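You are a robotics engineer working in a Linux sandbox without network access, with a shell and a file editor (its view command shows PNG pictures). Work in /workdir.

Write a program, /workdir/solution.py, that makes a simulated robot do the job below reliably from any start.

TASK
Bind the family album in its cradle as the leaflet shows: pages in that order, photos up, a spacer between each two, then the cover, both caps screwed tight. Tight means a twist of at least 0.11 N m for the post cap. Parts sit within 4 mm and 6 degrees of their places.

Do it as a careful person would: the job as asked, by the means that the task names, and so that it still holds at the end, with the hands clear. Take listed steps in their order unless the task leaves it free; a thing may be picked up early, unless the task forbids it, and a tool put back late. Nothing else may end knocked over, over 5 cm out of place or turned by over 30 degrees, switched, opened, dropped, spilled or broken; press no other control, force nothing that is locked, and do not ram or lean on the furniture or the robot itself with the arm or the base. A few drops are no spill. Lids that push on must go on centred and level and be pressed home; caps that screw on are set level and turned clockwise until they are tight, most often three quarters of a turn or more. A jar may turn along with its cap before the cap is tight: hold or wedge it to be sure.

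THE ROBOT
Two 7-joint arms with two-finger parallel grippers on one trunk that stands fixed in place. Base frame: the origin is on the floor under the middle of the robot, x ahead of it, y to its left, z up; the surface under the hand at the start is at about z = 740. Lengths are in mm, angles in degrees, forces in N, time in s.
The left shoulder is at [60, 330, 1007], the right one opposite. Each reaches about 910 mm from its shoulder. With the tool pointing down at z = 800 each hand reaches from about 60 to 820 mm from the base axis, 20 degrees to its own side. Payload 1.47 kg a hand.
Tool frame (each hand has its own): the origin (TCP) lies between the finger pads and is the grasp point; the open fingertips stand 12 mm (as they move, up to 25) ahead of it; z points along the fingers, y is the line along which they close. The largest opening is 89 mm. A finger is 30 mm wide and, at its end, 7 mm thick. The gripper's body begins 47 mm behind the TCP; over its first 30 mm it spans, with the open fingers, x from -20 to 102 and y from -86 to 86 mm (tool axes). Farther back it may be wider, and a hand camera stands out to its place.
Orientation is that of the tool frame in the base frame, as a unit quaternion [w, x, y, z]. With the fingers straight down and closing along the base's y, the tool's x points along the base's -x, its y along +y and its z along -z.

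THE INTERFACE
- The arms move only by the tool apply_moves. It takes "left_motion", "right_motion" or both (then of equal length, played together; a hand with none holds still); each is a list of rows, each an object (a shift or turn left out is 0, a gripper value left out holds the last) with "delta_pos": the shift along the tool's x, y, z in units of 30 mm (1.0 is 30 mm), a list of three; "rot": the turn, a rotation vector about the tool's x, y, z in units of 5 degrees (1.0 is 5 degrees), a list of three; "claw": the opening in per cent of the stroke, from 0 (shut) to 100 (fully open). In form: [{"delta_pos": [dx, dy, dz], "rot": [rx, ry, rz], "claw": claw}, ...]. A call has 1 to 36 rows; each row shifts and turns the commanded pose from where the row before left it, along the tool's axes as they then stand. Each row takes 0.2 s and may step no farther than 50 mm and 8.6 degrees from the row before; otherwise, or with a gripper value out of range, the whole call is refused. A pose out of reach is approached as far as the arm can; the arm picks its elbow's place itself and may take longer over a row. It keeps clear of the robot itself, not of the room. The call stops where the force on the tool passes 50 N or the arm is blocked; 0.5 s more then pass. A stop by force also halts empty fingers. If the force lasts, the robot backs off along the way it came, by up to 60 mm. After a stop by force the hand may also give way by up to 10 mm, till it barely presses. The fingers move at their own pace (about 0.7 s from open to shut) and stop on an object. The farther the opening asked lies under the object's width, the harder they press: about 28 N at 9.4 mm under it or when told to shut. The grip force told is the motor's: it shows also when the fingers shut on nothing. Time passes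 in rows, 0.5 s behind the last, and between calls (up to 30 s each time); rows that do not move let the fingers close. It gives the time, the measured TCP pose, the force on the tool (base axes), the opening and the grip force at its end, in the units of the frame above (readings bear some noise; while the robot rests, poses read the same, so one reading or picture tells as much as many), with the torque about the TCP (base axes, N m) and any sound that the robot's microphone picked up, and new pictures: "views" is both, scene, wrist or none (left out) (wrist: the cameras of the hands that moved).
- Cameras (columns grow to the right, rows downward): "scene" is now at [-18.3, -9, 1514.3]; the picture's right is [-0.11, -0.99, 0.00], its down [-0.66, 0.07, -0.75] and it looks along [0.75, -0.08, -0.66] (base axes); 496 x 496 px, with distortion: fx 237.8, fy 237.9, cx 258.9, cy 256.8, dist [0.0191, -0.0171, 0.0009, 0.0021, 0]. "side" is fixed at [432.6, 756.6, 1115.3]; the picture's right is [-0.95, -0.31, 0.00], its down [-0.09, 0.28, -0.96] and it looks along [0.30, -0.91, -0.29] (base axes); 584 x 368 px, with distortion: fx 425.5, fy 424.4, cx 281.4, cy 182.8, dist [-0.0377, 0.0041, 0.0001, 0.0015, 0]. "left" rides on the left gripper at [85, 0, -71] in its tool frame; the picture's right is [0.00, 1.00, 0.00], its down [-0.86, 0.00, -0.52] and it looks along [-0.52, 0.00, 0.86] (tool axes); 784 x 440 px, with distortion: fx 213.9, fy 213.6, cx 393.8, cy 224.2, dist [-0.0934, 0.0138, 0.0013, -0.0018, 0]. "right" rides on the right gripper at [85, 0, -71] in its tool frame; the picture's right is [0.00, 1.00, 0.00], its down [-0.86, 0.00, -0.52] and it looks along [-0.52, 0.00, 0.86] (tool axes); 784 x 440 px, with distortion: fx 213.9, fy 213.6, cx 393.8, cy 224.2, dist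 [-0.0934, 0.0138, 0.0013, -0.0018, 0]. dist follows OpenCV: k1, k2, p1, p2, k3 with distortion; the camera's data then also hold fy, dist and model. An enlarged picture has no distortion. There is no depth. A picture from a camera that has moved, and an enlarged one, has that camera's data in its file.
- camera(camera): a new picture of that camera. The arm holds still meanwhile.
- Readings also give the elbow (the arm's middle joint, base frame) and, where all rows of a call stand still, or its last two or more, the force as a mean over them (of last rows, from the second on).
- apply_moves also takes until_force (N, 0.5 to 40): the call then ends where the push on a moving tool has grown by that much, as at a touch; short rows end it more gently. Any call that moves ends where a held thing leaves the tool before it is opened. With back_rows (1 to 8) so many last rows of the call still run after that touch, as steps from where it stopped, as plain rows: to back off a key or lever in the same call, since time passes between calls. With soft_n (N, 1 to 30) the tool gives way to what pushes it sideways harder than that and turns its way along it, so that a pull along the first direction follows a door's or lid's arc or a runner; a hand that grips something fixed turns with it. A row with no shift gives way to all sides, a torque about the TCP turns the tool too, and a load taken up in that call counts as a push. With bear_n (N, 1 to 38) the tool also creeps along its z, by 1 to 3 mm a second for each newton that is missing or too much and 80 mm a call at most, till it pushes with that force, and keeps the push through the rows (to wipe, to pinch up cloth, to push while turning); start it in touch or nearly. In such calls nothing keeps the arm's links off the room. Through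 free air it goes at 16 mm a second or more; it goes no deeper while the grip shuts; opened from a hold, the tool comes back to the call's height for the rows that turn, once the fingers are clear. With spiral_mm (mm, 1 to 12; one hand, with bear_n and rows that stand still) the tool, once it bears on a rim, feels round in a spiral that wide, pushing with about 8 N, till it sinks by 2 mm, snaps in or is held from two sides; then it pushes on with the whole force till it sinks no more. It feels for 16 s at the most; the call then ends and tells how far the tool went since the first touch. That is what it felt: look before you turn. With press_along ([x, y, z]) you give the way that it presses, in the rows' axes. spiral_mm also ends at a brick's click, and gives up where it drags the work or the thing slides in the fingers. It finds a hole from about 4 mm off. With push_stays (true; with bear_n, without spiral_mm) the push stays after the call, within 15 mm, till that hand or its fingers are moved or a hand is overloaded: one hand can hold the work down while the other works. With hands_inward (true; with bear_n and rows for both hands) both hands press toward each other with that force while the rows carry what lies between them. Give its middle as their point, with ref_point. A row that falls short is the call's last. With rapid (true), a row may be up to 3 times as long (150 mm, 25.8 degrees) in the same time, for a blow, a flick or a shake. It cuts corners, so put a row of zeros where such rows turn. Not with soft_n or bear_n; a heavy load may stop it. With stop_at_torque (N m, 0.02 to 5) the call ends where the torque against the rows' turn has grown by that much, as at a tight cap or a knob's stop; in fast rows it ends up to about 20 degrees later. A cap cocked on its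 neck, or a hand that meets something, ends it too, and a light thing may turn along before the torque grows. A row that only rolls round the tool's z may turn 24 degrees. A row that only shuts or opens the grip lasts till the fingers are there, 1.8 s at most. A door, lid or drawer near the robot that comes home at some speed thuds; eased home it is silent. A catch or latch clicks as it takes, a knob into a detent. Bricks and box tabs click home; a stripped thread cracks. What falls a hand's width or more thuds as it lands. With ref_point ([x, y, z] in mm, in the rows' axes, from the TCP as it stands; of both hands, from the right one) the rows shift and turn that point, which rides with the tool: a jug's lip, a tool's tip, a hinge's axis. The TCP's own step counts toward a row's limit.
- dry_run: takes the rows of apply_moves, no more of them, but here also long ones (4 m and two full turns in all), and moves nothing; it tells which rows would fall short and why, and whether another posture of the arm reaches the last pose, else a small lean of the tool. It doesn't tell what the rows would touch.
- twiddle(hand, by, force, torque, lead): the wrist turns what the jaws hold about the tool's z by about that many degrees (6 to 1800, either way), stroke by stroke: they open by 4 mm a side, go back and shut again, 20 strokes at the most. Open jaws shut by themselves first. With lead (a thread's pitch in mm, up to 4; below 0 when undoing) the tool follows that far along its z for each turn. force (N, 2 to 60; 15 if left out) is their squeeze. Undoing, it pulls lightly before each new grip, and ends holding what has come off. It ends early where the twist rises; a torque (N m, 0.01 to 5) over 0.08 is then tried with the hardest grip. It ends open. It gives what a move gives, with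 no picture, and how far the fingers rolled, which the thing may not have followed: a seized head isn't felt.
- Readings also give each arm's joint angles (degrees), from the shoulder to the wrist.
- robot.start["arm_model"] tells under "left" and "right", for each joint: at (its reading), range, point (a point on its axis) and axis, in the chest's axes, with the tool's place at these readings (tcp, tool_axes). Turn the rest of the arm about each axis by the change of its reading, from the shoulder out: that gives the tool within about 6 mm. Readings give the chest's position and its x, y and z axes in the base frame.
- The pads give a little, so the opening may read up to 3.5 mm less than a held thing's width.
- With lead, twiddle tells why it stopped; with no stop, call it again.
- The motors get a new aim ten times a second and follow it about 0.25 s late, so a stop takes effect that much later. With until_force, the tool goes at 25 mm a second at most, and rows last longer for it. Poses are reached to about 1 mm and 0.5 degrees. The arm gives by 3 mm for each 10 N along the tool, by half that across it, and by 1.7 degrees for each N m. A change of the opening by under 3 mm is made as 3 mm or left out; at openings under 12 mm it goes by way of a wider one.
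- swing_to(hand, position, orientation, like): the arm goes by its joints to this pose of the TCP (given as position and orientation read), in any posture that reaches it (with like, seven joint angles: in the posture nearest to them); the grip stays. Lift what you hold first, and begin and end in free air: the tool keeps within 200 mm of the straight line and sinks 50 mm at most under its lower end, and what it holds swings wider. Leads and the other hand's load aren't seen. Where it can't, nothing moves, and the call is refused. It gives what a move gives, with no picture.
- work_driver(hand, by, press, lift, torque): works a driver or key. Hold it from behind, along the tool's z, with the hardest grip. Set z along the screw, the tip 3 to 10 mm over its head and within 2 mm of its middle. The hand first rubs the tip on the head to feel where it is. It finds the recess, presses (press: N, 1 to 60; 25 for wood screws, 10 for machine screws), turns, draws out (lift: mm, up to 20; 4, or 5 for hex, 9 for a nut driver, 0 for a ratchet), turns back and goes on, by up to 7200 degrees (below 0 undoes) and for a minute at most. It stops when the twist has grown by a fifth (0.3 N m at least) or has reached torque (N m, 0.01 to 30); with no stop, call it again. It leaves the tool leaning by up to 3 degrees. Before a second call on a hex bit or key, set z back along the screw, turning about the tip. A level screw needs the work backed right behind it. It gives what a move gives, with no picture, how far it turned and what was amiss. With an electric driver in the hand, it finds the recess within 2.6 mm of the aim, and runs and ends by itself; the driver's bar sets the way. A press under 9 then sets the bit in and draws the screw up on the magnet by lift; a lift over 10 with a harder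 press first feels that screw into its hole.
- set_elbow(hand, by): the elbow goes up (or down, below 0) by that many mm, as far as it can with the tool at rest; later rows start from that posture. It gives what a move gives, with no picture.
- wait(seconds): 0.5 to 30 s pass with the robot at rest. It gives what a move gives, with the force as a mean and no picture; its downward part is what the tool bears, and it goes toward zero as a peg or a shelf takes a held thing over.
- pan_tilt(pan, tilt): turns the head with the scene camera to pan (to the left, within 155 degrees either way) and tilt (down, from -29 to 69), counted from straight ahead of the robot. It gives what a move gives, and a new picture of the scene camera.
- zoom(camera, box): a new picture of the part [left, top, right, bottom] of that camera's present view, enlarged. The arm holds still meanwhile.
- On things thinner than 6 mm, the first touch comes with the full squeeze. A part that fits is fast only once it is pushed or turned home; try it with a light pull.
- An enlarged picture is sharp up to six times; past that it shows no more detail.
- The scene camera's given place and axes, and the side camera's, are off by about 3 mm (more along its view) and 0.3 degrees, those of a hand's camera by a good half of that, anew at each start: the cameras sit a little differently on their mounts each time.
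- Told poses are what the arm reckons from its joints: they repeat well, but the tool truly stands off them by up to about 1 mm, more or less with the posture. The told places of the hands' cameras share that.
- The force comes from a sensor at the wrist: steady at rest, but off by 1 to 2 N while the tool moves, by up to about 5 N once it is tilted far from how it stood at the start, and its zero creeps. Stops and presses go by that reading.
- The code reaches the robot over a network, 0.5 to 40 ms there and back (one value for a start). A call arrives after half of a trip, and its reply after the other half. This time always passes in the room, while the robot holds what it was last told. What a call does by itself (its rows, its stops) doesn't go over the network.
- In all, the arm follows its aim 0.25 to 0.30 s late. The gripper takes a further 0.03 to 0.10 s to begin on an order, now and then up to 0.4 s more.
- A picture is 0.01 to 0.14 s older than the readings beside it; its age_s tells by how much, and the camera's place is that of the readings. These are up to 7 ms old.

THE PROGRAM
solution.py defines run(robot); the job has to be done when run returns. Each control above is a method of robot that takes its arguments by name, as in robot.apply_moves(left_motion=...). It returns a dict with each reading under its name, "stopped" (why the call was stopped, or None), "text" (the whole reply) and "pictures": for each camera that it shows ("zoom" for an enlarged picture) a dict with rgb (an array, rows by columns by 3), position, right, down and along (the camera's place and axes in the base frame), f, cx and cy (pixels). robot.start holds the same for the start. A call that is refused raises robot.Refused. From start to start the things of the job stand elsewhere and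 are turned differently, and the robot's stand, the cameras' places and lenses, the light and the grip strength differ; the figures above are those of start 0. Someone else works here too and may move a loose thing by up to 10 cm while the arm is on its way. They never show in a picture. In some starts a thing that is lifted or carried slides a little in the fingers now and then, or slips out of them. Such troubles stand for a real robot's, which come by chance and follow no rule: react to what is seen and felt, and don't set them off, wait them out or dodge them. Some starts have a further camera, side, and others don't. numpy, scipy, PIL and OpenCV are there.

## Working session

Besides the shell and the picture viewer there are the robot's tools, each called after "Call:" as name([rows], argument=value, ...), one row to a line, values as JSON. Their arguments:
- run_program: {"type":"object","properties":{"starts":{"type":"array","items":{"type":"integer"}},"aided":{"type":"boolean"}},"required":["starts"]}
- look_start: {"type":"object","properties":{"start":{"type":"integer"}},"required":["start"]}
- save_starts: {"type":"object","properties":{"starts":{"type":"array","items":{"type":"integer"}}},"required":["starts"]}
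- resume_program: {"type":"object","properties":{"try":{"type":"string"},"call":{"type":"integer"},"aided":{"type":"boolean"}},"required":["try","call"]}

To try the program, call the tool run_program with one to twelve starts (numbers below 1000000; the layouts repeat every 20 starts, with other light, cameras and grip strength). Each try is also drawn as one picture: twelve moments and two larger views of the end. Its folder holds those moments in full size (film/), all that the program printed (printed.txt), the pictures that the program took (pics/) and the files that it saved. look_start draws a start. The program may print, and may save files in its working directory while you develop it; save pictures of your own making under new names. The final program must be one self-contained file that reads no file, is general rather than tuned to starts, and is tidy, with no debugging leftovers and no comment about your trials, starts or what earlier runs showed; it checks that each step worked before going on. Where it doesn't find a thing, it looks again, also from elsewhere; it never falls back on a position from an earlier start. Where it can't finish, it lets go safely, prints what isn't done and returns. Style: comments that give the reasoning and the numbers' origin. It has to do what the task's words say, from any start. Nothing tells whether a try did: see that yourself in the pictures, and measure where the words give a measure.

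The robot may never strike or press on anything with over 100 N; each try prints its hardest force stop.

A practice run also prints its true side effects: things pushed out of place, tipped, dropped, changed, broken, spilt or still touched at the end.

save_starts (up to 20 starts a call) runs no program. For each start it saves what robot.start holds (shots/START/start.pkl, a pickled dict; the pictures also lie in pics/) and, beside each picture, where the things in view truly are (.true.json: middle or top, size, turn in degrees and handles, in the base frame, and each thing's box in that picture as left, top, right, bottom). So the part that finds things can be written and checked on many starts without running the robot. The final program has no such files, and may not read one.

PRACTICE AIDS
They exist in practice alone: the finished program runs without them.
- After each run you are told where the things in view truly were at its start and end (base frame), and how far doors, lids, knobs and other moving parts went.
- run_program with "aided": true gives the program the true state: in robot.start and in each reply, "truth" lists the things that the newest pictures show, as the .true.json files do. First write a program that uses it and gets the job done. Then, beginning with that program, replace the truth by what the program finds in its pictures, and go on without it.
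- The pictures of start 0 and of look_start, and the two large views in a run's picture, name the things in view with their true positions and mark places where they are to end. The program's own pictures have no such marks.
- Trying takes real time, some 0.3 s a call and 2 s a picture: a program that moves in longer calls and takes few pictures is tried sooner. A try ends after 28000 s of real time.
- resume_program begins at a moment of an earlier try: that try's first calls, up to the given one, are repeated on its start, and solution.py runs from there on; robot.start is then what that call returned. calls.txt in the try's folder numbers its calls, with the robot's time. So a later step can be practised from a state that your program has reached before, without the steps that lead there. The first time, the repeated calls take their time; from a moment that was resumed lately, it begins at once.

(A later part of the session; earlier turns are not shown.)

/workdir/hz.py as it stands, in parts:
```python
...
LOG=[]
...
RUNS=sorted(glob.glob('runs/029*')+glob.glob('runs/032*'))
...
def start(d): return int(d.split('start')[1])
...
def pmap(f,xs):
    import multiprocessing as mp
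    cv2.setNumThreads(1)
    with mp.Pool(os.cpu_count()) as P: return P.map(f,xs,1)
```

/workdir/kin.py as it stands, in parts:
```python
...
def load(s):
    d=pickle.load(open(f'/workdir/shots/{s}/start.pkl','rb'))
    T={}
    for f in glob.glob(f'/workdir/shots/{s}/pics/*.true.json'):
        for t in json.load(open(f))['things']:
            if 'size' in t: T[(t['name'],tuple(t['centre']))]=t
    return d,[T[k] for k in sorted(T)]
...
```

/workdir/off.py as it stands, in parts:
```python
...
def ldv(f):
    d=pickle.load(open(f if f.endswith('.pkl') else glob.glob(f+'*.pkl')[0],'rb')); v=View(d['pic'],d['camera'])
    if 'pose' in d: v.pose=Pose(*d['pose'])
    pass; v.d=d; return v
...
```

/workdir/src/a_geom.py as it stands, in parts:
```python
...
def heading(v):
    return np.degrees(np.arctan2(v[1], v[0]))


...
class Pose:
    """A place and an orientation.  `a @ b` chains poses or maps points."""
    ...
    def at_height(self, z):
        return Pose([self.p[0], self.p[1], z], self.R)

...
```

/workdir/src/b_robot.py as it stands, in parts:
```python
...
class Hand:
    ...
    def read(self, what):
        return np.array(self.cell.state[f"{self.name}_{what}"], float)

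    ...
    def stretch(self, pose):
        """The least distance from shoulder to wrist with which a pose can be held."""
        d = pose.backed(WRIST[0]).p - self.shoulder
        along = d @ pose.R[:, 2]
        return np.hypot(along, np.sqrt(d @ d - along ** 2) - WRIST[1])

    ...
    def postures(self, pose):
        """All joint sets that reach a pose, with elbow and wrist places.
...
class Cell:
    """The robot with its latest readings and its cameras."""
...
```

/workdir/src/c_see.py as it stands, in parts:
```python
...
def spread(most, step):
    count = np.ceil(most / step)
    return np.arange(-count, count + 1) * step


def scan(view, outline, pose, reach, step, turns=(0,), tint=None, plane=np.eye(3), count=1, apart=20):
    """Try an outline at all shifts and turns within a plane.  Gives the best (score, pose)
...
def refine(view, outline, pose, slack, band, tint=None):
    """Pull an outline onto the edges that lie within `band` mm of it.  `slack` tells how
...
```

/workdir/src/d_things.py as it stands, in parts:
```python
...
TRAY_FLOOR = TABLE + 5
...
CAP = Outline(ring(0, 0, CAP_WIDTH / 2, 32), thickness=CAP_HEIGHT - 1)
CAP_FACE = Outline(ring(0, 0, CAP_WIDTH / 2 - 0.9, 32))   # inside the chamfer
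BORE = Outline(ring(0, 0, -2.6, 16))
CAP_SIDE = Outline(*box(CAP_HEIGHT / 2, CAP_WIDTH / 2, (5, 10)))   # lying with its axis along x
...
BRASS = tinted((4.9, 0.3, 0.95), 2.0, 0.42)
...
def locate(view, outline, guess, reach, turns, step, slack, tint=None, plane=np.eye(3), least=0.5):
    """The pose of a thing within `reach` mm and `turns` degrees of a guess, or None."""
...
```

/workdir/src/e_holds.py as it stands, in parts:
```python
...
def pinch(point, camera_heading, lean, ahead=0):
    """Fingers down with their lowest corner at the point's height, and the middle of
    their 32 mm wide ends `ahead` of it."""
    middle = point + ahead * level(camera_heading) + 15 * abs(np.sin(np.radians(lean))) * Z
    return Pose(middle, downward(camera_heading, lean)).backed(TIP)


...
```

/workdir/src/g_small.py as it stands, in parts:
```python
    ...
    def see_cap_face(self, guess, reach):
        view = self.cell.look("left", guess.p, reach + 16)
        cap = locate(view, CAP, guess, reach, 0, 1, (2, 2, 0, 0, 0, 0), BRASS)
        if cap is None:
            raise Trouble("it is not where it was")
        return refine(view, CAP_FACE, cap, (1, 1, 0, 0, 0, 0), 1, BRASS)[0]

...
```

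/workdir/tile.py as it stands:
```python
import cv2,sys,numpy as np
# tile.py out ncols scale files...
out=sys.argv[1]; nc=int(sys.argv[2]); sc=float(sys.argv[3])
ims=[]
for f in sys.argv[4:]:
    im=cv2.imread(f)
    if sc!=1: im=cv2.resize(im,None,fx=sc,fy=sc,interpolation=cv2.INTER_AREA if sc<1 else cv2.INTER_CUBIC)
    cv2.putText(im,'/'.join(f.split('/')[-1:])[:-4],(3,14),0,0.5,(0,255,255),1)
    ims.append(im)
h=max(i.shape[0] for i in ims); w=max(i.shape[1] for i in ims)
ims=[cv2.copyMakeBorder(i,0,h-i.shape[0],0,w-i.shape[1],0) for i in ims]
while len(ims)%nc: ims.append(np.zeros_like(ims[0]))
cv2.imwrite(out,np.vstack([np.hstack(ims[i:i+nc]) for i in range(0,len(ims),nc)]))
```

```bash
cd /workdir && grep -E " run" runs/034_start3/log.txt | sed 's/<<module>:74//' | cut -c1-190 | head -80; grep -E " run" runs/034_start7/log.txt | sed 's/<<module>:74//' | cut -c1-190 | tail -14; python tile.py v/tum.png 5 0.36 $(ls runs/034_start3/*.jpg | grep -E "close|tilt|down|far|over[0-9]")
```

```text
22 t34 l run:1442 p[474.0, 344.2, 816.4] q[-24, 0, 22, 149, 0, 21, -2] F[0.5, -0.1, 0.6] T[0.01, 0.07, -0.01] w33.6 g0   
24 t36 l run:1444 p[492.2, 344.9, 785.5] q[-24, 18, 23, 126, -10, 47, 6] F[0.6, 0.2, 0.7] T[-0.01, 0.08, 0.01] w33.6 g0   
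25 t37 l run:1445 p[491.6, 344.5, 771.8] q[-24, 20, 22, 127, -11, 45, 7] F[0.5, -0.4, 0.9] T[0.03, 0.04, -0.01] w33.6 g1   
26 t38 l run:1446 p[491.9, 344.6, 772.2] q[-24, 20, 22, 127, -11, 45, 7] F[0.1, -0.7, 2.5] T[0.09, 0.05, -0.02] w20.0 g28   
   #7 run: w 20.00
27 t39 l run:1448 p[491.9, 343.9, 812.1] q[-25, 15, 23, 126, -8, 51, 4] F[0.2, -0.3, 0.4] T[0.05, 0.01, -0.01] w20.0 g28   
28 t42 l run:1451 p[463.0, 344.7, 817.0] q[-28, 44, 22, 166, -4, -91, -19] F[-0.9, -0.9, 0.3] T[0.06, 0.03, 0.12] w20.0 g28   
30 t43 l run:1452 p[463.5, 344.2, 779.8] q[-35, 58, 27, 161, -7, -95, -30] F[-0.6, -1.4, 0.1] T[0.09, 0.02, 0.18] w20.0 g27   
31 t44 l run:1453 p[463.6, 345.1, 771.7] q[-40, 62, 30, 160, -9, -95, -36] F[-0.9, -1.7, -0.3] T[0.11, -0.05, 0.22] w20.0 g28   
   #8 run: False [0.05 0.7  0.1 ]
32 t45 l run:1454 p[463.5, 345.1, 771.7] q[-40, 62, 30, 160, -9, -95, -36] F[-1.0, -1.5, 0.1] T[0.1, -0.05, 0.2] w28.0 g0   
34 t46 l run:1456 p[463.6, 344.2, 816.8] q[-43, 50, 36, 166, -3, -90, -32] F[-0.9, -1.4, 0.3] T[0.09, -0.02, 0.18] w28.0 g0   
35 t49 l run:1457 p[514.2, 376.3, 911.1] q[13, -12, -22, 153, -19, 8, 14] F[-0.1, -1.1, 0.4] T[0.12, 0.02, 0.07] w88.8 g0   
37 t50 l run:1459 p[445.4, 343.6, 801.6] q[-27, 1, 26, 169, 1, -21, -1] F[0.1, -0.7, 0.6] T[0.08, 0.05, 0.05] w88.8 g0   
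   #11 run: 0.40 p[476.01 345.42 756.  ] r[0. 0. 0.] 0.80 p[479.01 346.42 757.  ] r[0. 0. 0.]
39 t52 l run:1442 p[470.5, 346.7, 821.1] q[8, -1, -11, 149, 0, 22, -3] F[0.7, 0.1, 0.9] T[-0.01, 0.12, 0.0] w33.6 g0   
41 t54 l run:1444 p[489.3, 346.4, 785.4] q[8, 17, -10, 128, 3, 46, -4] F[0.9, 0.0, 1.0] T[0.0, 0.1, 0.01] w33.6 g0   
42 t55 l run:1445 p[488.9, 346.5, 772.0] q[8, 18, -10, 128, 4, 44, -5] F[0.1, -0.4, 0.8] T[0.05, 0.0, 0.0] w33.6 g0   
43 t56 l run:1446 p[488.9, 346.5, 772.2] q[8, 18, -10, 128, 4, 44, -5] F[0.4, -0.6, 1.1] T[0.04, 0.03, -0.01] w19.6 g28   
   #12 run: w 19.60
44 t57 l run:1448 p[489.6, 346.7, 812.4] q[8, 13, -10, 127, 2, 50, -4] F[0.4, -0.2, 0.0] T[0.03, 0.06, -0.01] w19.6 g28   
45 t61 l run:1451 p[465.1, 346.7, 816.1] q[-54, 56, 44, 166, -4, -88, -42] F[-1.5, -1.2, 0.3] T[0.08, -0.01, 0.16] w19.6 g28   
47 t62 l run:1452 p[464.3, 347.0, 778.2] q[-50, 65, 38, 161, -10, -92, -45] F[-0.7, -1.5, 0.6] T[0.09, 0.07, 0.2] w19.6 g28   
48 t64 l run:1453 p[464.8, 346.8, 770.6] q[-50, 67, 37, 160, -11, -92, -45] F[-0.9, -1.3, 0.1] T[0.08, -0.01, 0.17] w19.6 g28   
   #13 run: False [-0.16  0.26  0.09]
49 t64 l run:1454 p[464.8, 346.8, 770.7] q[-50, 67, 37, 160, -11, -92, -45] F[-0.9, -1.1, 0.6] T[0.07, 0.02, 0.14] w27.6 g0   
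51 t66 l run:1456 p[464.6, 347.1, 815.9] q[-54, 57, 45, 166, -4, -88, -43] F[-1.4, -1.2, 0.2] T[0.08, -0.06, 0.16] w27.6 g0   
52 t68 l run:1457 p[513.9, 376.9, 910.8] q[12, -12, -21, 153, -18, 8, 13] F[0.2, -0.5, 0.3] T[0.06, 0.05, 0.03] w88.4 g0   
54 t70 l run:1459 p[442.2, 344.2, 801.3] q[-27, 1, 25, 170, 1, -22, -1] F[0.1, -0.6, 0.3] T[0.06, 0.05, 0.05] w88.4 g0   
   #16 run: 0.81 p[478.01 347.42 756.  ] r[0. 0. 0.] 0.53 p[477.01 344.42 757.  ] r[ 0.  0. 80.]
56 t72 l run:1442 p[469.4, 347.4, 816.9] q[12, -1, -15, 150, 1, 21, -4] F[0.0, -0.1, 0.2] T[0.02, 0.01, 0.0] w33.6 g0   
58 t73 l run:1444 p[488.1, 346.6, 785.2] q[11, 17, -13, 127, 5, 46, -6] F[0.9, -0.1, 1.0] T[0.02, 0.09, 0.0] w33.6 g0   
59 t74 l run:1445 p[488.4, 347.3, 771.7] q[11, 19, -13, 128, 6, 44, -6] F[0.1, -0.2, 0.3] T[0.03, 0.0, 0.0] w33.6 g0   
60 t75 l run:1446 p[488.6, 347.3, 772.2] q[11, 19, -13, 128, 6, 44, -6] F[0.2, -0.1, 1.4] T[0.08, -0.04, -0.01] w19.6 g27   
   #17 run: w 19.60
61 t76 l run:1448 p[488.5, 347.3, 811.7] q[11, 14, -14, 127, 4, 50, -5] F[0.3, -0.4, 0.8] T[0.06, 0.02, -0.01] w19.6 g28   
62 t80 l run:1451 p[460.2, 347.4, 818.2] q[-60, 61, 49, 167, -4, -88, -50] F[-1.1, -1.2, -0.2] T[0.08, -0.05, 0.16] w19.6 g28   
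64 t82 l run:1452 p[459.5, 347.1, 779.9] q[-55, 69, 41, 162, -10, -92, -51] F[-0.7, -1.4, 0.5] T[0.09, 0.07, 0.2] w19.6 g28   
65 t83 l run:1453 p[459.2, 347.3, 772.4] q[-55, 70, 40, 161, -11, -92, -51] F[-1.1, -1.0, 0.0] T[0.07, -0.04, 0.14] w19.6 g28   
   #18 run: False [-0.53  0.05  0.12]
66 t84 l run:1454 p[459.2, 347.3, 772.4] q[-55, 70, 40, 161, -11, -92, -51] F[-1.2, -1.0, 0.5] T[0.06, -0.01, 0.13] w28.8 g0   
68 t85 l run:1456 p[460.0, 347.6, 817.4] q[-59, 61, 49, 167, -4, -88, -49] F[-1.1, -1.3, 0.3] T[0.08, -0.03, 0.17] w28.8 g0   
69 t88 l run:1457 p[514.4, 376.8, 910.9] q[8, -12, -16, 153, -13, 8, 9] F[-0.2, -0.7, 0.3] T[0.09, 0.01, 0.05] w88.8 g0   
71 t89 l run:1459 p[441.7, 346.0, 801.6] q[-18, 1, 17, 170, 2, -22, -2] F[-0.2, -0.7, 0.4] T[0.08, 0.01, 0.05] w88.8 g0   
   #21 run: 0.42 p[471.01 346.42 756.  ] r[0. 0. 0.] 0.76 p[474.01 346.42 757.  ] r[0. 0. 0.]
73 t91 l run:1442 p[465.7, 346.5, 821.0] q[23, -2, -26, 150, 0, 22, -3] F[0.1, -0.4, 0.3] T[0.04, 0.03, 0.0] w34.0 g0   
75 t92 l run:1444 p[484.1, 346.5, 786.3] q[21, 17, -24, 129, 9, 46, -9] F[0.8, -0.3, 0.8] T[0.05, 0.1, -0.01] w34.0 g0   
76 t93 l run:1445 p[484.5, 346.7, 771.9] q[21, 19, -23, 129, 10, 44, -10] F[0.7, -0.4, 0.4] T[0.07, 0.09, 0.0] w34.0 g0   
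77 t94 l run:1446 p[484.4, 346.6, 772.3] q[21, 19, -23, 128, 10, 44, -10] F[1.1, -0.3, 2.2] T[0.02, 0.03, 0.0] w19.6 g28   
   #22 run: w 19.60
78 t96 l run:1448 p[484.0, 346.6, 811.5] q[22, 14, -24, 128, 7, 50, -7] F[0.5, -0.3, 0.3] T[0.05, 0.06, -0.01] w19.6 g28   
79 t100 l run:1451 p[459.7, 346.3, 817.0] q[-59, 62, 48, 167, -5, -89, -49] F[-0.8, -1.3, 0.0] T[0.08, -0.02, 0.18] w19.6 g28   
81 t101 l run:1452 p[459.9, 346.6, 778.4] q[-56, 70, 41, 162, -11, -92, -52] F[-0.9, -1.3, 0.2] T[0.07, 0.02, 0.17] w19.6 g28   
82 t102 l run:1453 p[460.1, 346.6, 771.3] q[-55, 71, 40, 161, -12, -92, -52] F[-1.0, -1.4, 0.3] T[0.09, 0.01, 0.19] w19.6 g28   
   #23 run: False [ 0.14 -0.04  0.31]
83 t103 l run:1454 p[460.1, 346.6, 771.2] q[-55, 71, 40, 161, -12, -92, -52] F[-1.1, -1.4, 0.6] T[0.09, 0.02, 0.19] w27.6 g0   
85 t104 l run:1456 p[459.5, 346.8, 816.1] q[-59, 62, 48, 167, -5, -89, -50] F[-0.6, -0.9, 0.3] T[0.06, 0.0, 0.13] w27.6 g0   
86 t107 l run:1457 p[514.2, 377.4, 910.8] q[8, -12, -16, 153, -12, 8, 9] F[0.1, -0.9, 0.2] T[0.11, 0.03, 0.07] w88.4 g0   
88 t108 l run:1459 p[437.6, 345.2, 802.0] q[-22, 0, 19, 171, -1, -22, 0] F[0.0, -0.9, 0.6] T[0.1, 0.04, 0.06] w88.4 g0   
   #26 run: 0.83 p[473.01 346.42 756.  ] r[0. 0. 0.] 0.50 p[474.01 345.42 757.  ] r[  0.   0. -60.]
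90 t110 l run:1442 p[464.7, 345.9, 817.3] q[33, -2, -36, 151, -2, 21, -2] F[1.2, -0.7, 0.5] T[0.08, 0.17, 0.01] w34.4 g0   
92 t111 l run:1444 p[483.6, 346.0, 786.0] q[30, 18, -32, 128, 13, 47, -12] F[0.3, -0.2, 0.5] T[0.03, 0.03, 0.0] w34.4 g0   
93 t112 l run:1445 p[482.9, 346.6, 771.4] q[29, 20, -31, 129, 14, 45, -13] F[0.3, -0.3, 1.1] T[0.04, 0.02, 0.0] w34.4 g0   
94 t114 l run:1446 p[483.2, 346.6, 771.9] q[29, 20, -31, 129, 14, 45, -13] F[0.8, -0.4, 2.3] T[0.01, 0.02, 0.0] w19.6 g28   
   #27 run: w 19.60
95 t115 l run:1448 p[482.6, 347.1, 812.1] q[30, 14, -33, 128, 10, 50, -10] F[0.7, -0.2, 0.6] T[0.03, 0.09, -0.01] w19.6 g28   
96 t118 l run:1451 p[455.1, 347.2, 817.7] q[25, 47, -28, 166, -4, -94, 20] F[-0.8, -1.5, 0.5] T[0.1, 0.05, 0.21] w19.6 g28   
98 t119 l run:1452 p[454.9, 346.7, 779.5] q[-43, 61, 31, 162, -10, -94, -37] F[-0.7, -0.8, 0.7] T[0.04, 0.09, 0.1] w19.6 g28   
99 t120 l run:1453 p[455.5, 347.2, 772.2] q[-46, 64, 32, 161, -11, -94, -40] F[-0.8, -1.3, 0.4] T[0.08, 0.04, 0.18] w19.6 g28   
   #28 run: False [0.49 0.58 0.28]
100 t121 l run:1454 p[455.3, 347.3, 772.2] q[-46, 64, 32, 161, -11, -94, -40] F[-0.9, -1.1, 0.9] T[0.08, 0.07, 0.15] w27.6 g0   
102 t122 l run:1456 p[454.8, 347.3, 817.1] q[-49, 53, 39, 168, -5, -90, -37] F[-0.8, -1.6, 0.6] T[0.1, 0.03, 0.21] w27.6 g0   
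103 t125 l run:1457 p[514.0, 377.2, 910.9] q[9, -12, -17, 153, -14, 7, 11] F[-0.1, -0.5, 0.4] T[0.07, 0.02, 0.04] w88.4 g0   
105 t126 l run:1459 p[436.6, 344.7, 801.8] q[-23, 0, 20, 171, -1, -22, 0] F[-0.2, -0.7, 0.4] T[0.08, 0.01, 0.05] w88.4 g0   
   #31 run: 0.41 p[467.01 347.42 756.  ] r[0. 0. 0.] 0.77 p[470.01 347.42 757.  ] r[0. 0. 0.]
64 t79 l run:1452 p[564.9, 444.6, 779.8] q[-96, 89, 68, 147, 6, -42, -98] F[0.4, 0.0, 0.1] T[0.0, 0.08, 0.0] w19.0 g28   
65 t80 l run:1453 p[565.0, 445.0, 772.3] q[-95, 90, 67, 146, 4, -42, -99] F[0.6, -0.1, 0.1] T[-0.01, 0.08, 0.01] w19.0 g28   
   #18 run: False [0.14 0.56 0.32]
66 t81 l run:1454 p[565.0, 445.0, 772.3] q[-95, 90, 67, 146, 4, -42, -99] F[0.5, -0.1, 0.4] T[-0.01, 0.08, 0.01] w28.6 g0   
68 t82 l run:1456 p[564.2, 443.9, 817.2] q[-96, 83, 74, 150, 11, -42, -96] F[0.7, 0.1, 0.2] T[-0.01, 0.07, -0.03] w28.6 g0   
69 t84 l run:1457 p[610.9, 383.2, 911.3] q[-56, 45, 79, 107, 104, -51, -121] F[0.5, 0.0, 0.1] T[-0.01, 0.06, 0.01] w88.4 g0   
71 t85 l run:1459 p[547.2, 432.8, 802.1] q[-62, 39, 68, 133, 78, -37, -86] F[-0.1, 0.0, 0.0] T[0.0, 0.0, 0.0] w88.4 g0   
   #21 run: 0.44 p[577.97 442.9  756.  ] r[0. 0. 0.] 0.90 p[580.97 441.9  757.  ] r[  0.   0. -10.]
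73 t87 l run:1442 p[572.7, 443.2, 821.2] q[-52, 62, 72, 88, 116, -66, -162] F[0.2, 0.4, -0.2] T[-0.07, 0.02, -0.02] w34.3 g0   
75 t88 l run:1444 p[587.1, 440.2, 789.9] q[-30, 84, 81, 46, 101, -95, -175] F[-0.1, 0.1, 0.3] T[-0.03, -0.02, 0.0] w34.3 g0   
76 t89 l run:1445 p[587.8, 440.6, 776.0] q[-30, 86, 80, 45, 101, -93, -175] F[0.0, 0.0, -0.1] T[0.0, 0.0, 0.0] w34.3 g0   
77 t90 l run:1446 p[587.8, 440.5, 775.8] q[-30, 86, 80, 45, 100, -93, -175] F[0.1, 0.0, 0.0] T[0.0, 0.0, 0.0] w19.0 g28   
   #22 run: w 19.00
78 t92 l run:1448 p[585.1, 439.8, 815.6] q[-30, 82, 80, 46, 104, -96, -175] F[0.0, 0.0, -0.1] T[0.01, -0.01, 0.0] w19.0 g28   
```

View /workdir/v/tum.png

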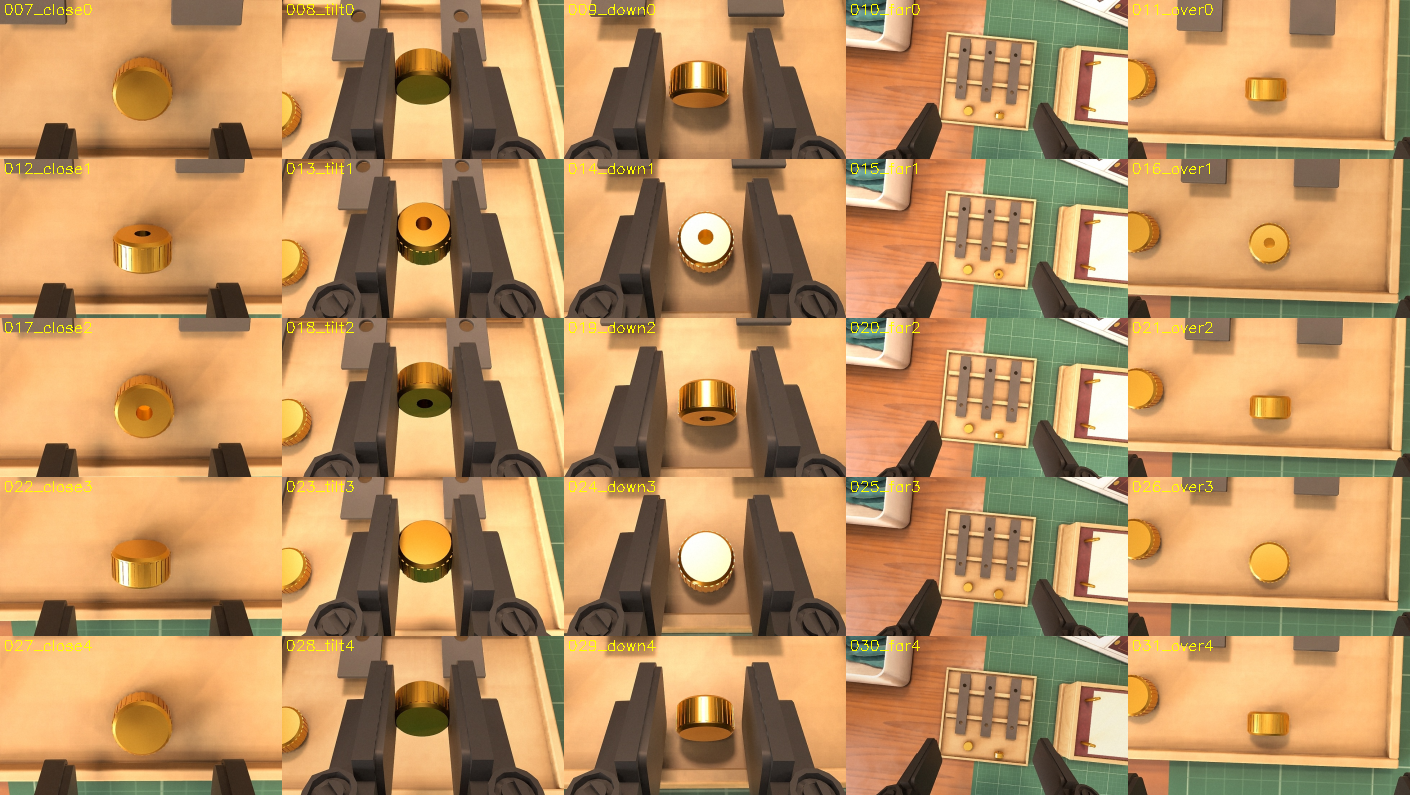

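```bash
cd /workdir && cat > t17.py <<'EOF'
exec(open('hz.py').read())
class R: pass
r=R(); r.start=pickle.load(open('shots/0/start.pkl','rb'))
c=Cell(r); h=c.left
print(h.low,h.high)
def best(pose):
    q,elbow=h.postures(pose)
    if not len(q): return None
    room=np.minimum(q-h.low,h.high-q).min(1)
    merit=np.minimum(room,45)+elbow[:,2]/5-np.abs(q[:,2])/4-200*(q[:,5]<10)
    i=np.argmax(merit); return q[i].round().astype(int).tolist(),int(elbow[i,2])
for x,y in ((440,180),(440,380),(560,300),(690,180),(690,400)):
  for way in (0,-30,30):
    print(x,y,way,*[best(pinch(np.array([x,y,z]),way,65,6)) for z in (748,900)],'st %.0f'%h.stretch(pinch(np.array([x,y,746]),way,-10,6)))
EOF
python t17.py; python - <<'EOF'
exec(open('/workdir/hz.py').read())
import re
for d in RUNS:
    for l in open(d+'/log.txt'):
        if 'lookouts:' in l: print(d[5:],l.split('lookouts:')[1].strip()); break
EOF
```

```text
[-175. -116. -175.   -3. -175.  -95. -175.] [175. 118. 175. 181. 175. 178. 175.]
440 180 0 ([25, 14, 14, 162, -139, 64, 174], 1279) ([28, -27, 4, 166, -123, 33, 144], 1291) st 384
440 180 -30 ([-54, 25, 56, 164, 159, 55, 159], 1258) ([16, -29, 4, 165, 154, 24, -159], 1289) st 387
440 180 30 ([15, 26, 36, 146, -99, 78, 165], 1251) ([31, -10, 20, 152, -78, 62, 138], 1303) st 368
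440 380 0 ([-83, 21, 56, 169, 159, 58, 162], 1270) ([-8, -35, 0, 169, 157, 20, -162], 1275) st 362
440 380 -30 ([-47, 16, 10, 158, 110, 60, -174], 1275) ([-63, -28, 27, 166, 97, 67, -135], 1287) st 352
440 380 30 ([-13, 13, 25, 166, -136, 67, 174], 1282) ([5, -34, -1, 171, -117, 36, 138], 1278) st 358
560 300 0 ([-8, 20, 12, 149, -174, 54, 174], 1263) ([14, -8, -10, 147, -170, 24, 171], 1304) st 479
560 300 -30 ([-8, 22, -3, 144, 133, 56, -168], 1257) ([6, -6, -14, 148, 119, 38, -144], 1303) st 474
560 300 30 ([17, 24, 4, 141, -123, 57, 165], 1253) ([-30, -6, 47, 146, -107, 41, 141], 1301) st 471
690 180 0 ([-1, 38, 19, 118, -154, 44, 156], 1207) ([-13, 19, 30, 119, -140, 28, 141], 1269) st 625
690 180 -30 ([34, 40, -27, 118, 150, 48, -150], 1201) ([48, 21, -40, 120, 134, 34, -135], 1266) st 624
690 180 30 ([29, 42, -2, 107, -104, 51, 147], 1187) ([-11, 30, 44, 113, -105, 66, 126], 1242) st 612
690 400 0 ([2, 35, -10, 120, 167, 41, -168], 1218) ([15, 15, -22, 120, 157, 22, -156], 1276) st 612
690 400 -30 ([-10, 39, -9, 114, 118, 53, -150], 1202) ([-15, 18, -2, 118, 103, 44, -132], 1269) st 602
690 400 30 ([-33, 43, 36, 121, -142, 58, 144], 1193) ([-12, 15, 13, 122, -123, 34, 138], 1275) st 608
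029_start0 0.57 p[705. 235. 755.] r[0. 0. 0.]
029_start1 0.51 p[530. 240. 755.] r[ 0.  0. -3.]
029_start5 0.82 p[580. 185. 755.] r[ 0.  0. -3.]
029_start7 0.76 p[650. 390. 755.] r[  0.   0. -12.]
029_start8 0.61 p[690. 280. 755.] r[ 0.  0. -9.]
032_start10 0.65 p[520. 330. 755.] r[ 0.  0. -3.]
032_start11 0.62 p[530. 385. 755.] r[ 0.  0. -3.]
032_start12 0.76 p[540. 325. 755.] r[  0.   0. -15.]
032_start13 0.69 p[750. 330. 755.] r[  0.   0. -24.]
032_start14 0.77 p[595. 340. 755.] r[ 0.  0. -6.]
032_start15 0.73 p[605. 265. 755.] r[ 0.  0. -9.]
032_start17 0.51 p[655. 325. 755.] r[ 0.  0. -3.]
032_start18 0.67 p[535. 335. 755.] r[ 0.  0. -3.]
032_start19 0.68 p[625. 230. 755.] r[ 0.  0. -6.]
032_start3 0.74 p[545. 380. 755.] r[0. 0. 0.]
032_start9 0.65 p[530. 285. 755.] r[ 0.  0. -9.]
```

```bash
cd /workdir && cat > t18.py <<'EOF'
exec(open('hz.py').read())
def far(f):
    v=ldv(f); spot=np.array(v.d['points'],float); o=f[5:-4]
    for name,ol,z,turns in (('flat',CAP,11,(0,)),('side',CAP_SIDE,12,spread(90,12))):
        o+='\n   '+name
        for sc,p in scan(v,ol,Pose(spot).at_height(TRAY_FLOOR+z),170,2,turns,BRASS,count=4,apart=17):
            p,sh=refine(v,ol,p,(3,3,0,0,0,8*(name=='side')),3,BRASS)
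            o+=' %.2f/%.2f %s %.0f|'%(sc,sh,p.p[:2].round(),heading(p.R[:,0]))
    return o
for o in pmap(far,sorted(glob.glob('runs/034*/*far?.pkl'))+['runs/032_start18/070_find_part.pkl','runs/032_start11/073_find_part.pkl','runs/032_start13/088_find_part.pkl','runs/032_start11/080_find_part.pkl']): print(o)
def close(f):
    v=ldv(f); g=Pose(v.d['points']).at_height(TRAY_FLOOR+11)
    cap=locate(v,CAP,g,14,0,1,(2,2,0,0,0,0),BRASS)
    if cap is None: return f[5:],LOG[-1][1],-1,-1
    cap=refine(v,CAP_FACE,cap,(1,1,0,0,0,0),1,BRASS)[0]
    return f[5:],LOG[-1][1],scan(v,BORE,cap,1,0.5)[0][0],refine(v,BORE,cap,(.5,.5,0,0,0,0),0.7)[1]
R=pmap(close,sorted(glob.glob('runs/034*/*close?.pkl')+glob.glob('runs/034*/*over?.pkl')+glob.glob('runs/029*/*see_cap_face.pkl')+glob.glob('runs/032*/*see_cap_face.pkl')))
for r in R:
    if '034' in r[0] or r[2]>0.03 or r[3]>0.3: print('%s %.2f bore %.2f %.2f'%r)
EOF
python t18.py
```

```text
034_start3/010_far0
   flat 0.81/1.00 [482. 415.] 0| 0.69/0.97 [480. 346.] 0| 0.24/0.88 [465. 340.] 0| 0.23/0.59 [466. 420.] 0|
   side 0.71/1.00 [479. 347.] -11| 0.61/0.63 [485. 415.] 12| 0.27/0.83 [466. 408.] -66| 0.26/0.73 [633. 468.] -92|
034_start3/015_far1
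   flat 0.83/1.00 [479. 347.] 0| 0.79/1.00 [482. 415.] 0| 0.24/0.62 [466. 418.] 0| 0.23/0.72 [466. 357.] 0|
   side 0.68/0.93 [480. 349.] -85| 0.60/0.70 [485. 415.] 18| 0.27/0.83 [467. 343.] -57| 0.26/0.83 [454. 417.] 1|
034_start3/020_far2
   flat 0.79/1.00 [482. 414.] 0| 0.73/0.97 [476. 346.] 0| 0.27/0.62 [464. 413.] 0| 0.25/0.59 [466. 465.] 0|
   side 0.69/0.97 [474. 347.] -7| 0.60/0.73 [483. 412.] -84| 0.27/0.87 [463. 335.] -49| 0.26/0.77 [466. 407.] -66|
034_start3/025_far3
   flat 0.84/1.00 [473. 347.] 0| 0.80/1.00 [482. 415.] 0| 0.25/0.66 [466. 360.] 0| 0.23/0.50 [466. 332.] 0|
   side 0.65/0.77 [474. 349.] -77| 0.63/0.73 [485. 414.] 7| 0.29/0.63 [633. 468.] -91| 0.28/0.73 [532. 468.] 88|
034_start3/030_far4
   flat 0.80/1.00 [482. 415.] 0| 0.74/1.00 [472. 347.] 0| 0.24/0.59 [466. 364.] 0| 0.23/0.69 [466. 332.] 0|
   side 0.72/1.00 [470. 348.] -12| 0.62/0.77 [485. 414.] -17| 0.32/0.90 [461. 334.] -39| 0.27/0.80 [466. 410.] -73|
034_start7/010_far0
   flat 0.87/1.00 [564. 379.] 0| 0.58/0.94 [586. 441.] 0| 0.14/0.50 [556. 363.] 0| 0.14/0.59 [558. 394.] 0|
   side 0.76/0.97 [583. 441.] -14| 0.62/0.70 [565. 381.] -95| 0.22/0.87 [550. 368.] -49| 0.20/0.30 [581. 386.] -63|
034_start7/015_far1
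   flat 0.87/1.00 [564. 379.] 0| 0.86/1.00 [583. 440.] 0| 0.18/0.69 [591. 424.] 0| 0.18/0.66 [569. 429.] 0|
   side 0.72/0.93 [585. 439.] -31| 0.62/0.77 [564. 382.] -77| 0.24/0.63 [594. 425.] 36| 0.23/0.87 [553. 367.] -47|
034_start7/020_far2
   flat 0.86/1.00 [564. 379.] 0| 0.58/1.00 [583. 442.] 0| 0.15/0.66 [570. 431.] 0| 0.14/0.53 [556. 362.] 0|
   side 0.70/0.93 [580. 442.] -14| 0.63/0.70 [564. 382.] -77| 0.22/0.90 [552. 367.] -46| 0.21/0.30 [581. 387.] -60|
032_start18/070_find_part
   flat 0.89/1.00 [471. 336.] 0| 0.88/1.00 [474. 364.] 0| 0.20/0.53 [458. 362.] 0| 0.19/0.59 [484. 349.] 0|
   side 0.65/0.90 [471. 333.] 59| 0.63/0.77 [475. 361.] 73| 0.22/0.50 [459. 368.] 76| 0.21/0.63 [532. 415.] 87|
032_start11/073_find_part
   flat 0.86/1.00 [451. 434.] 0| 0.22/0.72 [443. 419.] 0| 0.17/0.72 [535. 465.] 0| 0.16/0.75 [479. 485.] 0|
   side 0.66/0.80 [454. 432.] -47| 0.31/0.97 [443. 418.] -26| 0.24/0.40 [468. 425.] 70| 0.23/0.83 [444. 448.] 24|
032_start13/088_find_part
   flat 0.16/0.62 [661. 167.] 0| 0.16/0.72 [750. 212.] 0| 0.12/0.72 [710. 234.] 0| 0.12/0.56 [726. 211.] 0|
   side 0.22/0.67 [664. 166.] -12| 0.18/0.90 [751. 211.] 23| 0.16/0.80 [696. 235.] 68| 0.16/0.83 [719. 217.] 69|
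032_start11/080_find_part
   flat 0.23/0.59 [609. 209.] 0| 0.19/0.78 [544. 286.] 0| 0.17/0.81 [583. 280.] 0| 0.16/0.59 [516. 218.] 0|
   side 0.27/0.70 [605. 203.] 22| 0.22/0.87 [517. 216.] -24| 0.21/0.83 [581. 282.] -35| 0.19/0.77 [528. 284.] -36|
029_start0/072_see_cap_face.pkl 0.89 bore 0.02 0.50
029_start5/070_see_cap_face.pkl 0.89 bore 0.02 0.62
029_start5/075_see_cap_face.pkl 0.91 bore 0.02 0.62
032_start11/069_see_cap_face.pkl 0.88 bore 0.01 0.50
032_start11/074_see_cap_face.pkl 0.90 bore 0.06 0.56
032_start11/078_see_cap_face.pkl 0.86 bore 0.06 0.75
032_start11/082_see_cap_face.pkl 0.87 bore 0.01 0.38
032_start12/067_see_cap_face.pkl 0.89 bore 0.02 0.62
032_start12/072_see_cap_face.pkl 0.87 bore 0.02 0.44
032_start13/090_see_cap_face.pkl 0.90 bore 0.01 0.31
032_start13/094_see_cap_face.pkl 0.89 bore 0.01 0.38
032_start15/068_see_cap_face.pkl 0.88 bore 0.04 0.88
032_start15/073_see_cap_face.pkl 0.86 bore 0.03 0.81
032_start18/071_see_cap_face.pkl 0.86 bore 0.96 1.00
032_start18/075_see_cap_face.pkl 0.88 bore 0.96 1.00
032_start18/079_see_cap_face.pkl 0.84 bore 0.96 1.00
032_start18/083_see_cap_face.pkl 0.85 bore 0.96 1.00
032_start18/087_see_cap_face.pkl 0.85 bore 0.96 1.00
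032_start18/091_see_cap_face.pkl 0.84 bore 0.96 1.00
032_start9/071_see_cap_face.pkl 0.84 bore 0.01 0.31
032_start9/077_see_cap_face.pkl 0.87 bore 0.01 0.44
034_start3/007_close0.pkl 0.86 bore 0.03 0.75
034_start3/011_over0.pkl 0.40 bore -1.00 -1.00
034_start3/012_close1.pkl 0.52 bore 0.30 0.75
034_start3/016_over1.pkl 0.81 bore 0.88 1.00
034_start3/017_close2.pkl 0.86 bore 0.96 0.94
034_start3/021_over2.pkl 0.42 bore -1.00 -1.00
034_start3/022_close3.pkl 0.51 bore -1.00 -1.00
034_start3/026_over3.pkl 0.83 bore 0.02 0.38
034_start3/027_close4.pkl 0.85 bore 0.03 0.50
034_start3/031_over4.pkl 0.41 bore -1.00 -1.00
034_start7/007_close0.pkl 0.85 bore 0.01 0.06
034_start7/011_over0.pkl 0.44 bore -1.00 -1.00
034_start7/012_close1.pkl 0.51 bore 0.33 0.62
034_start7/016_over1.pkl 0.88 bore 0.89 1.00
034_start7/017_close2.pkl 0.87 bore 0.97 1.00
034_start7/021_over2.pkl 0.44 bore -1.00 -1.00
034_start7/022_close3.pkl 0.50 bore -1.00 -1.00
```

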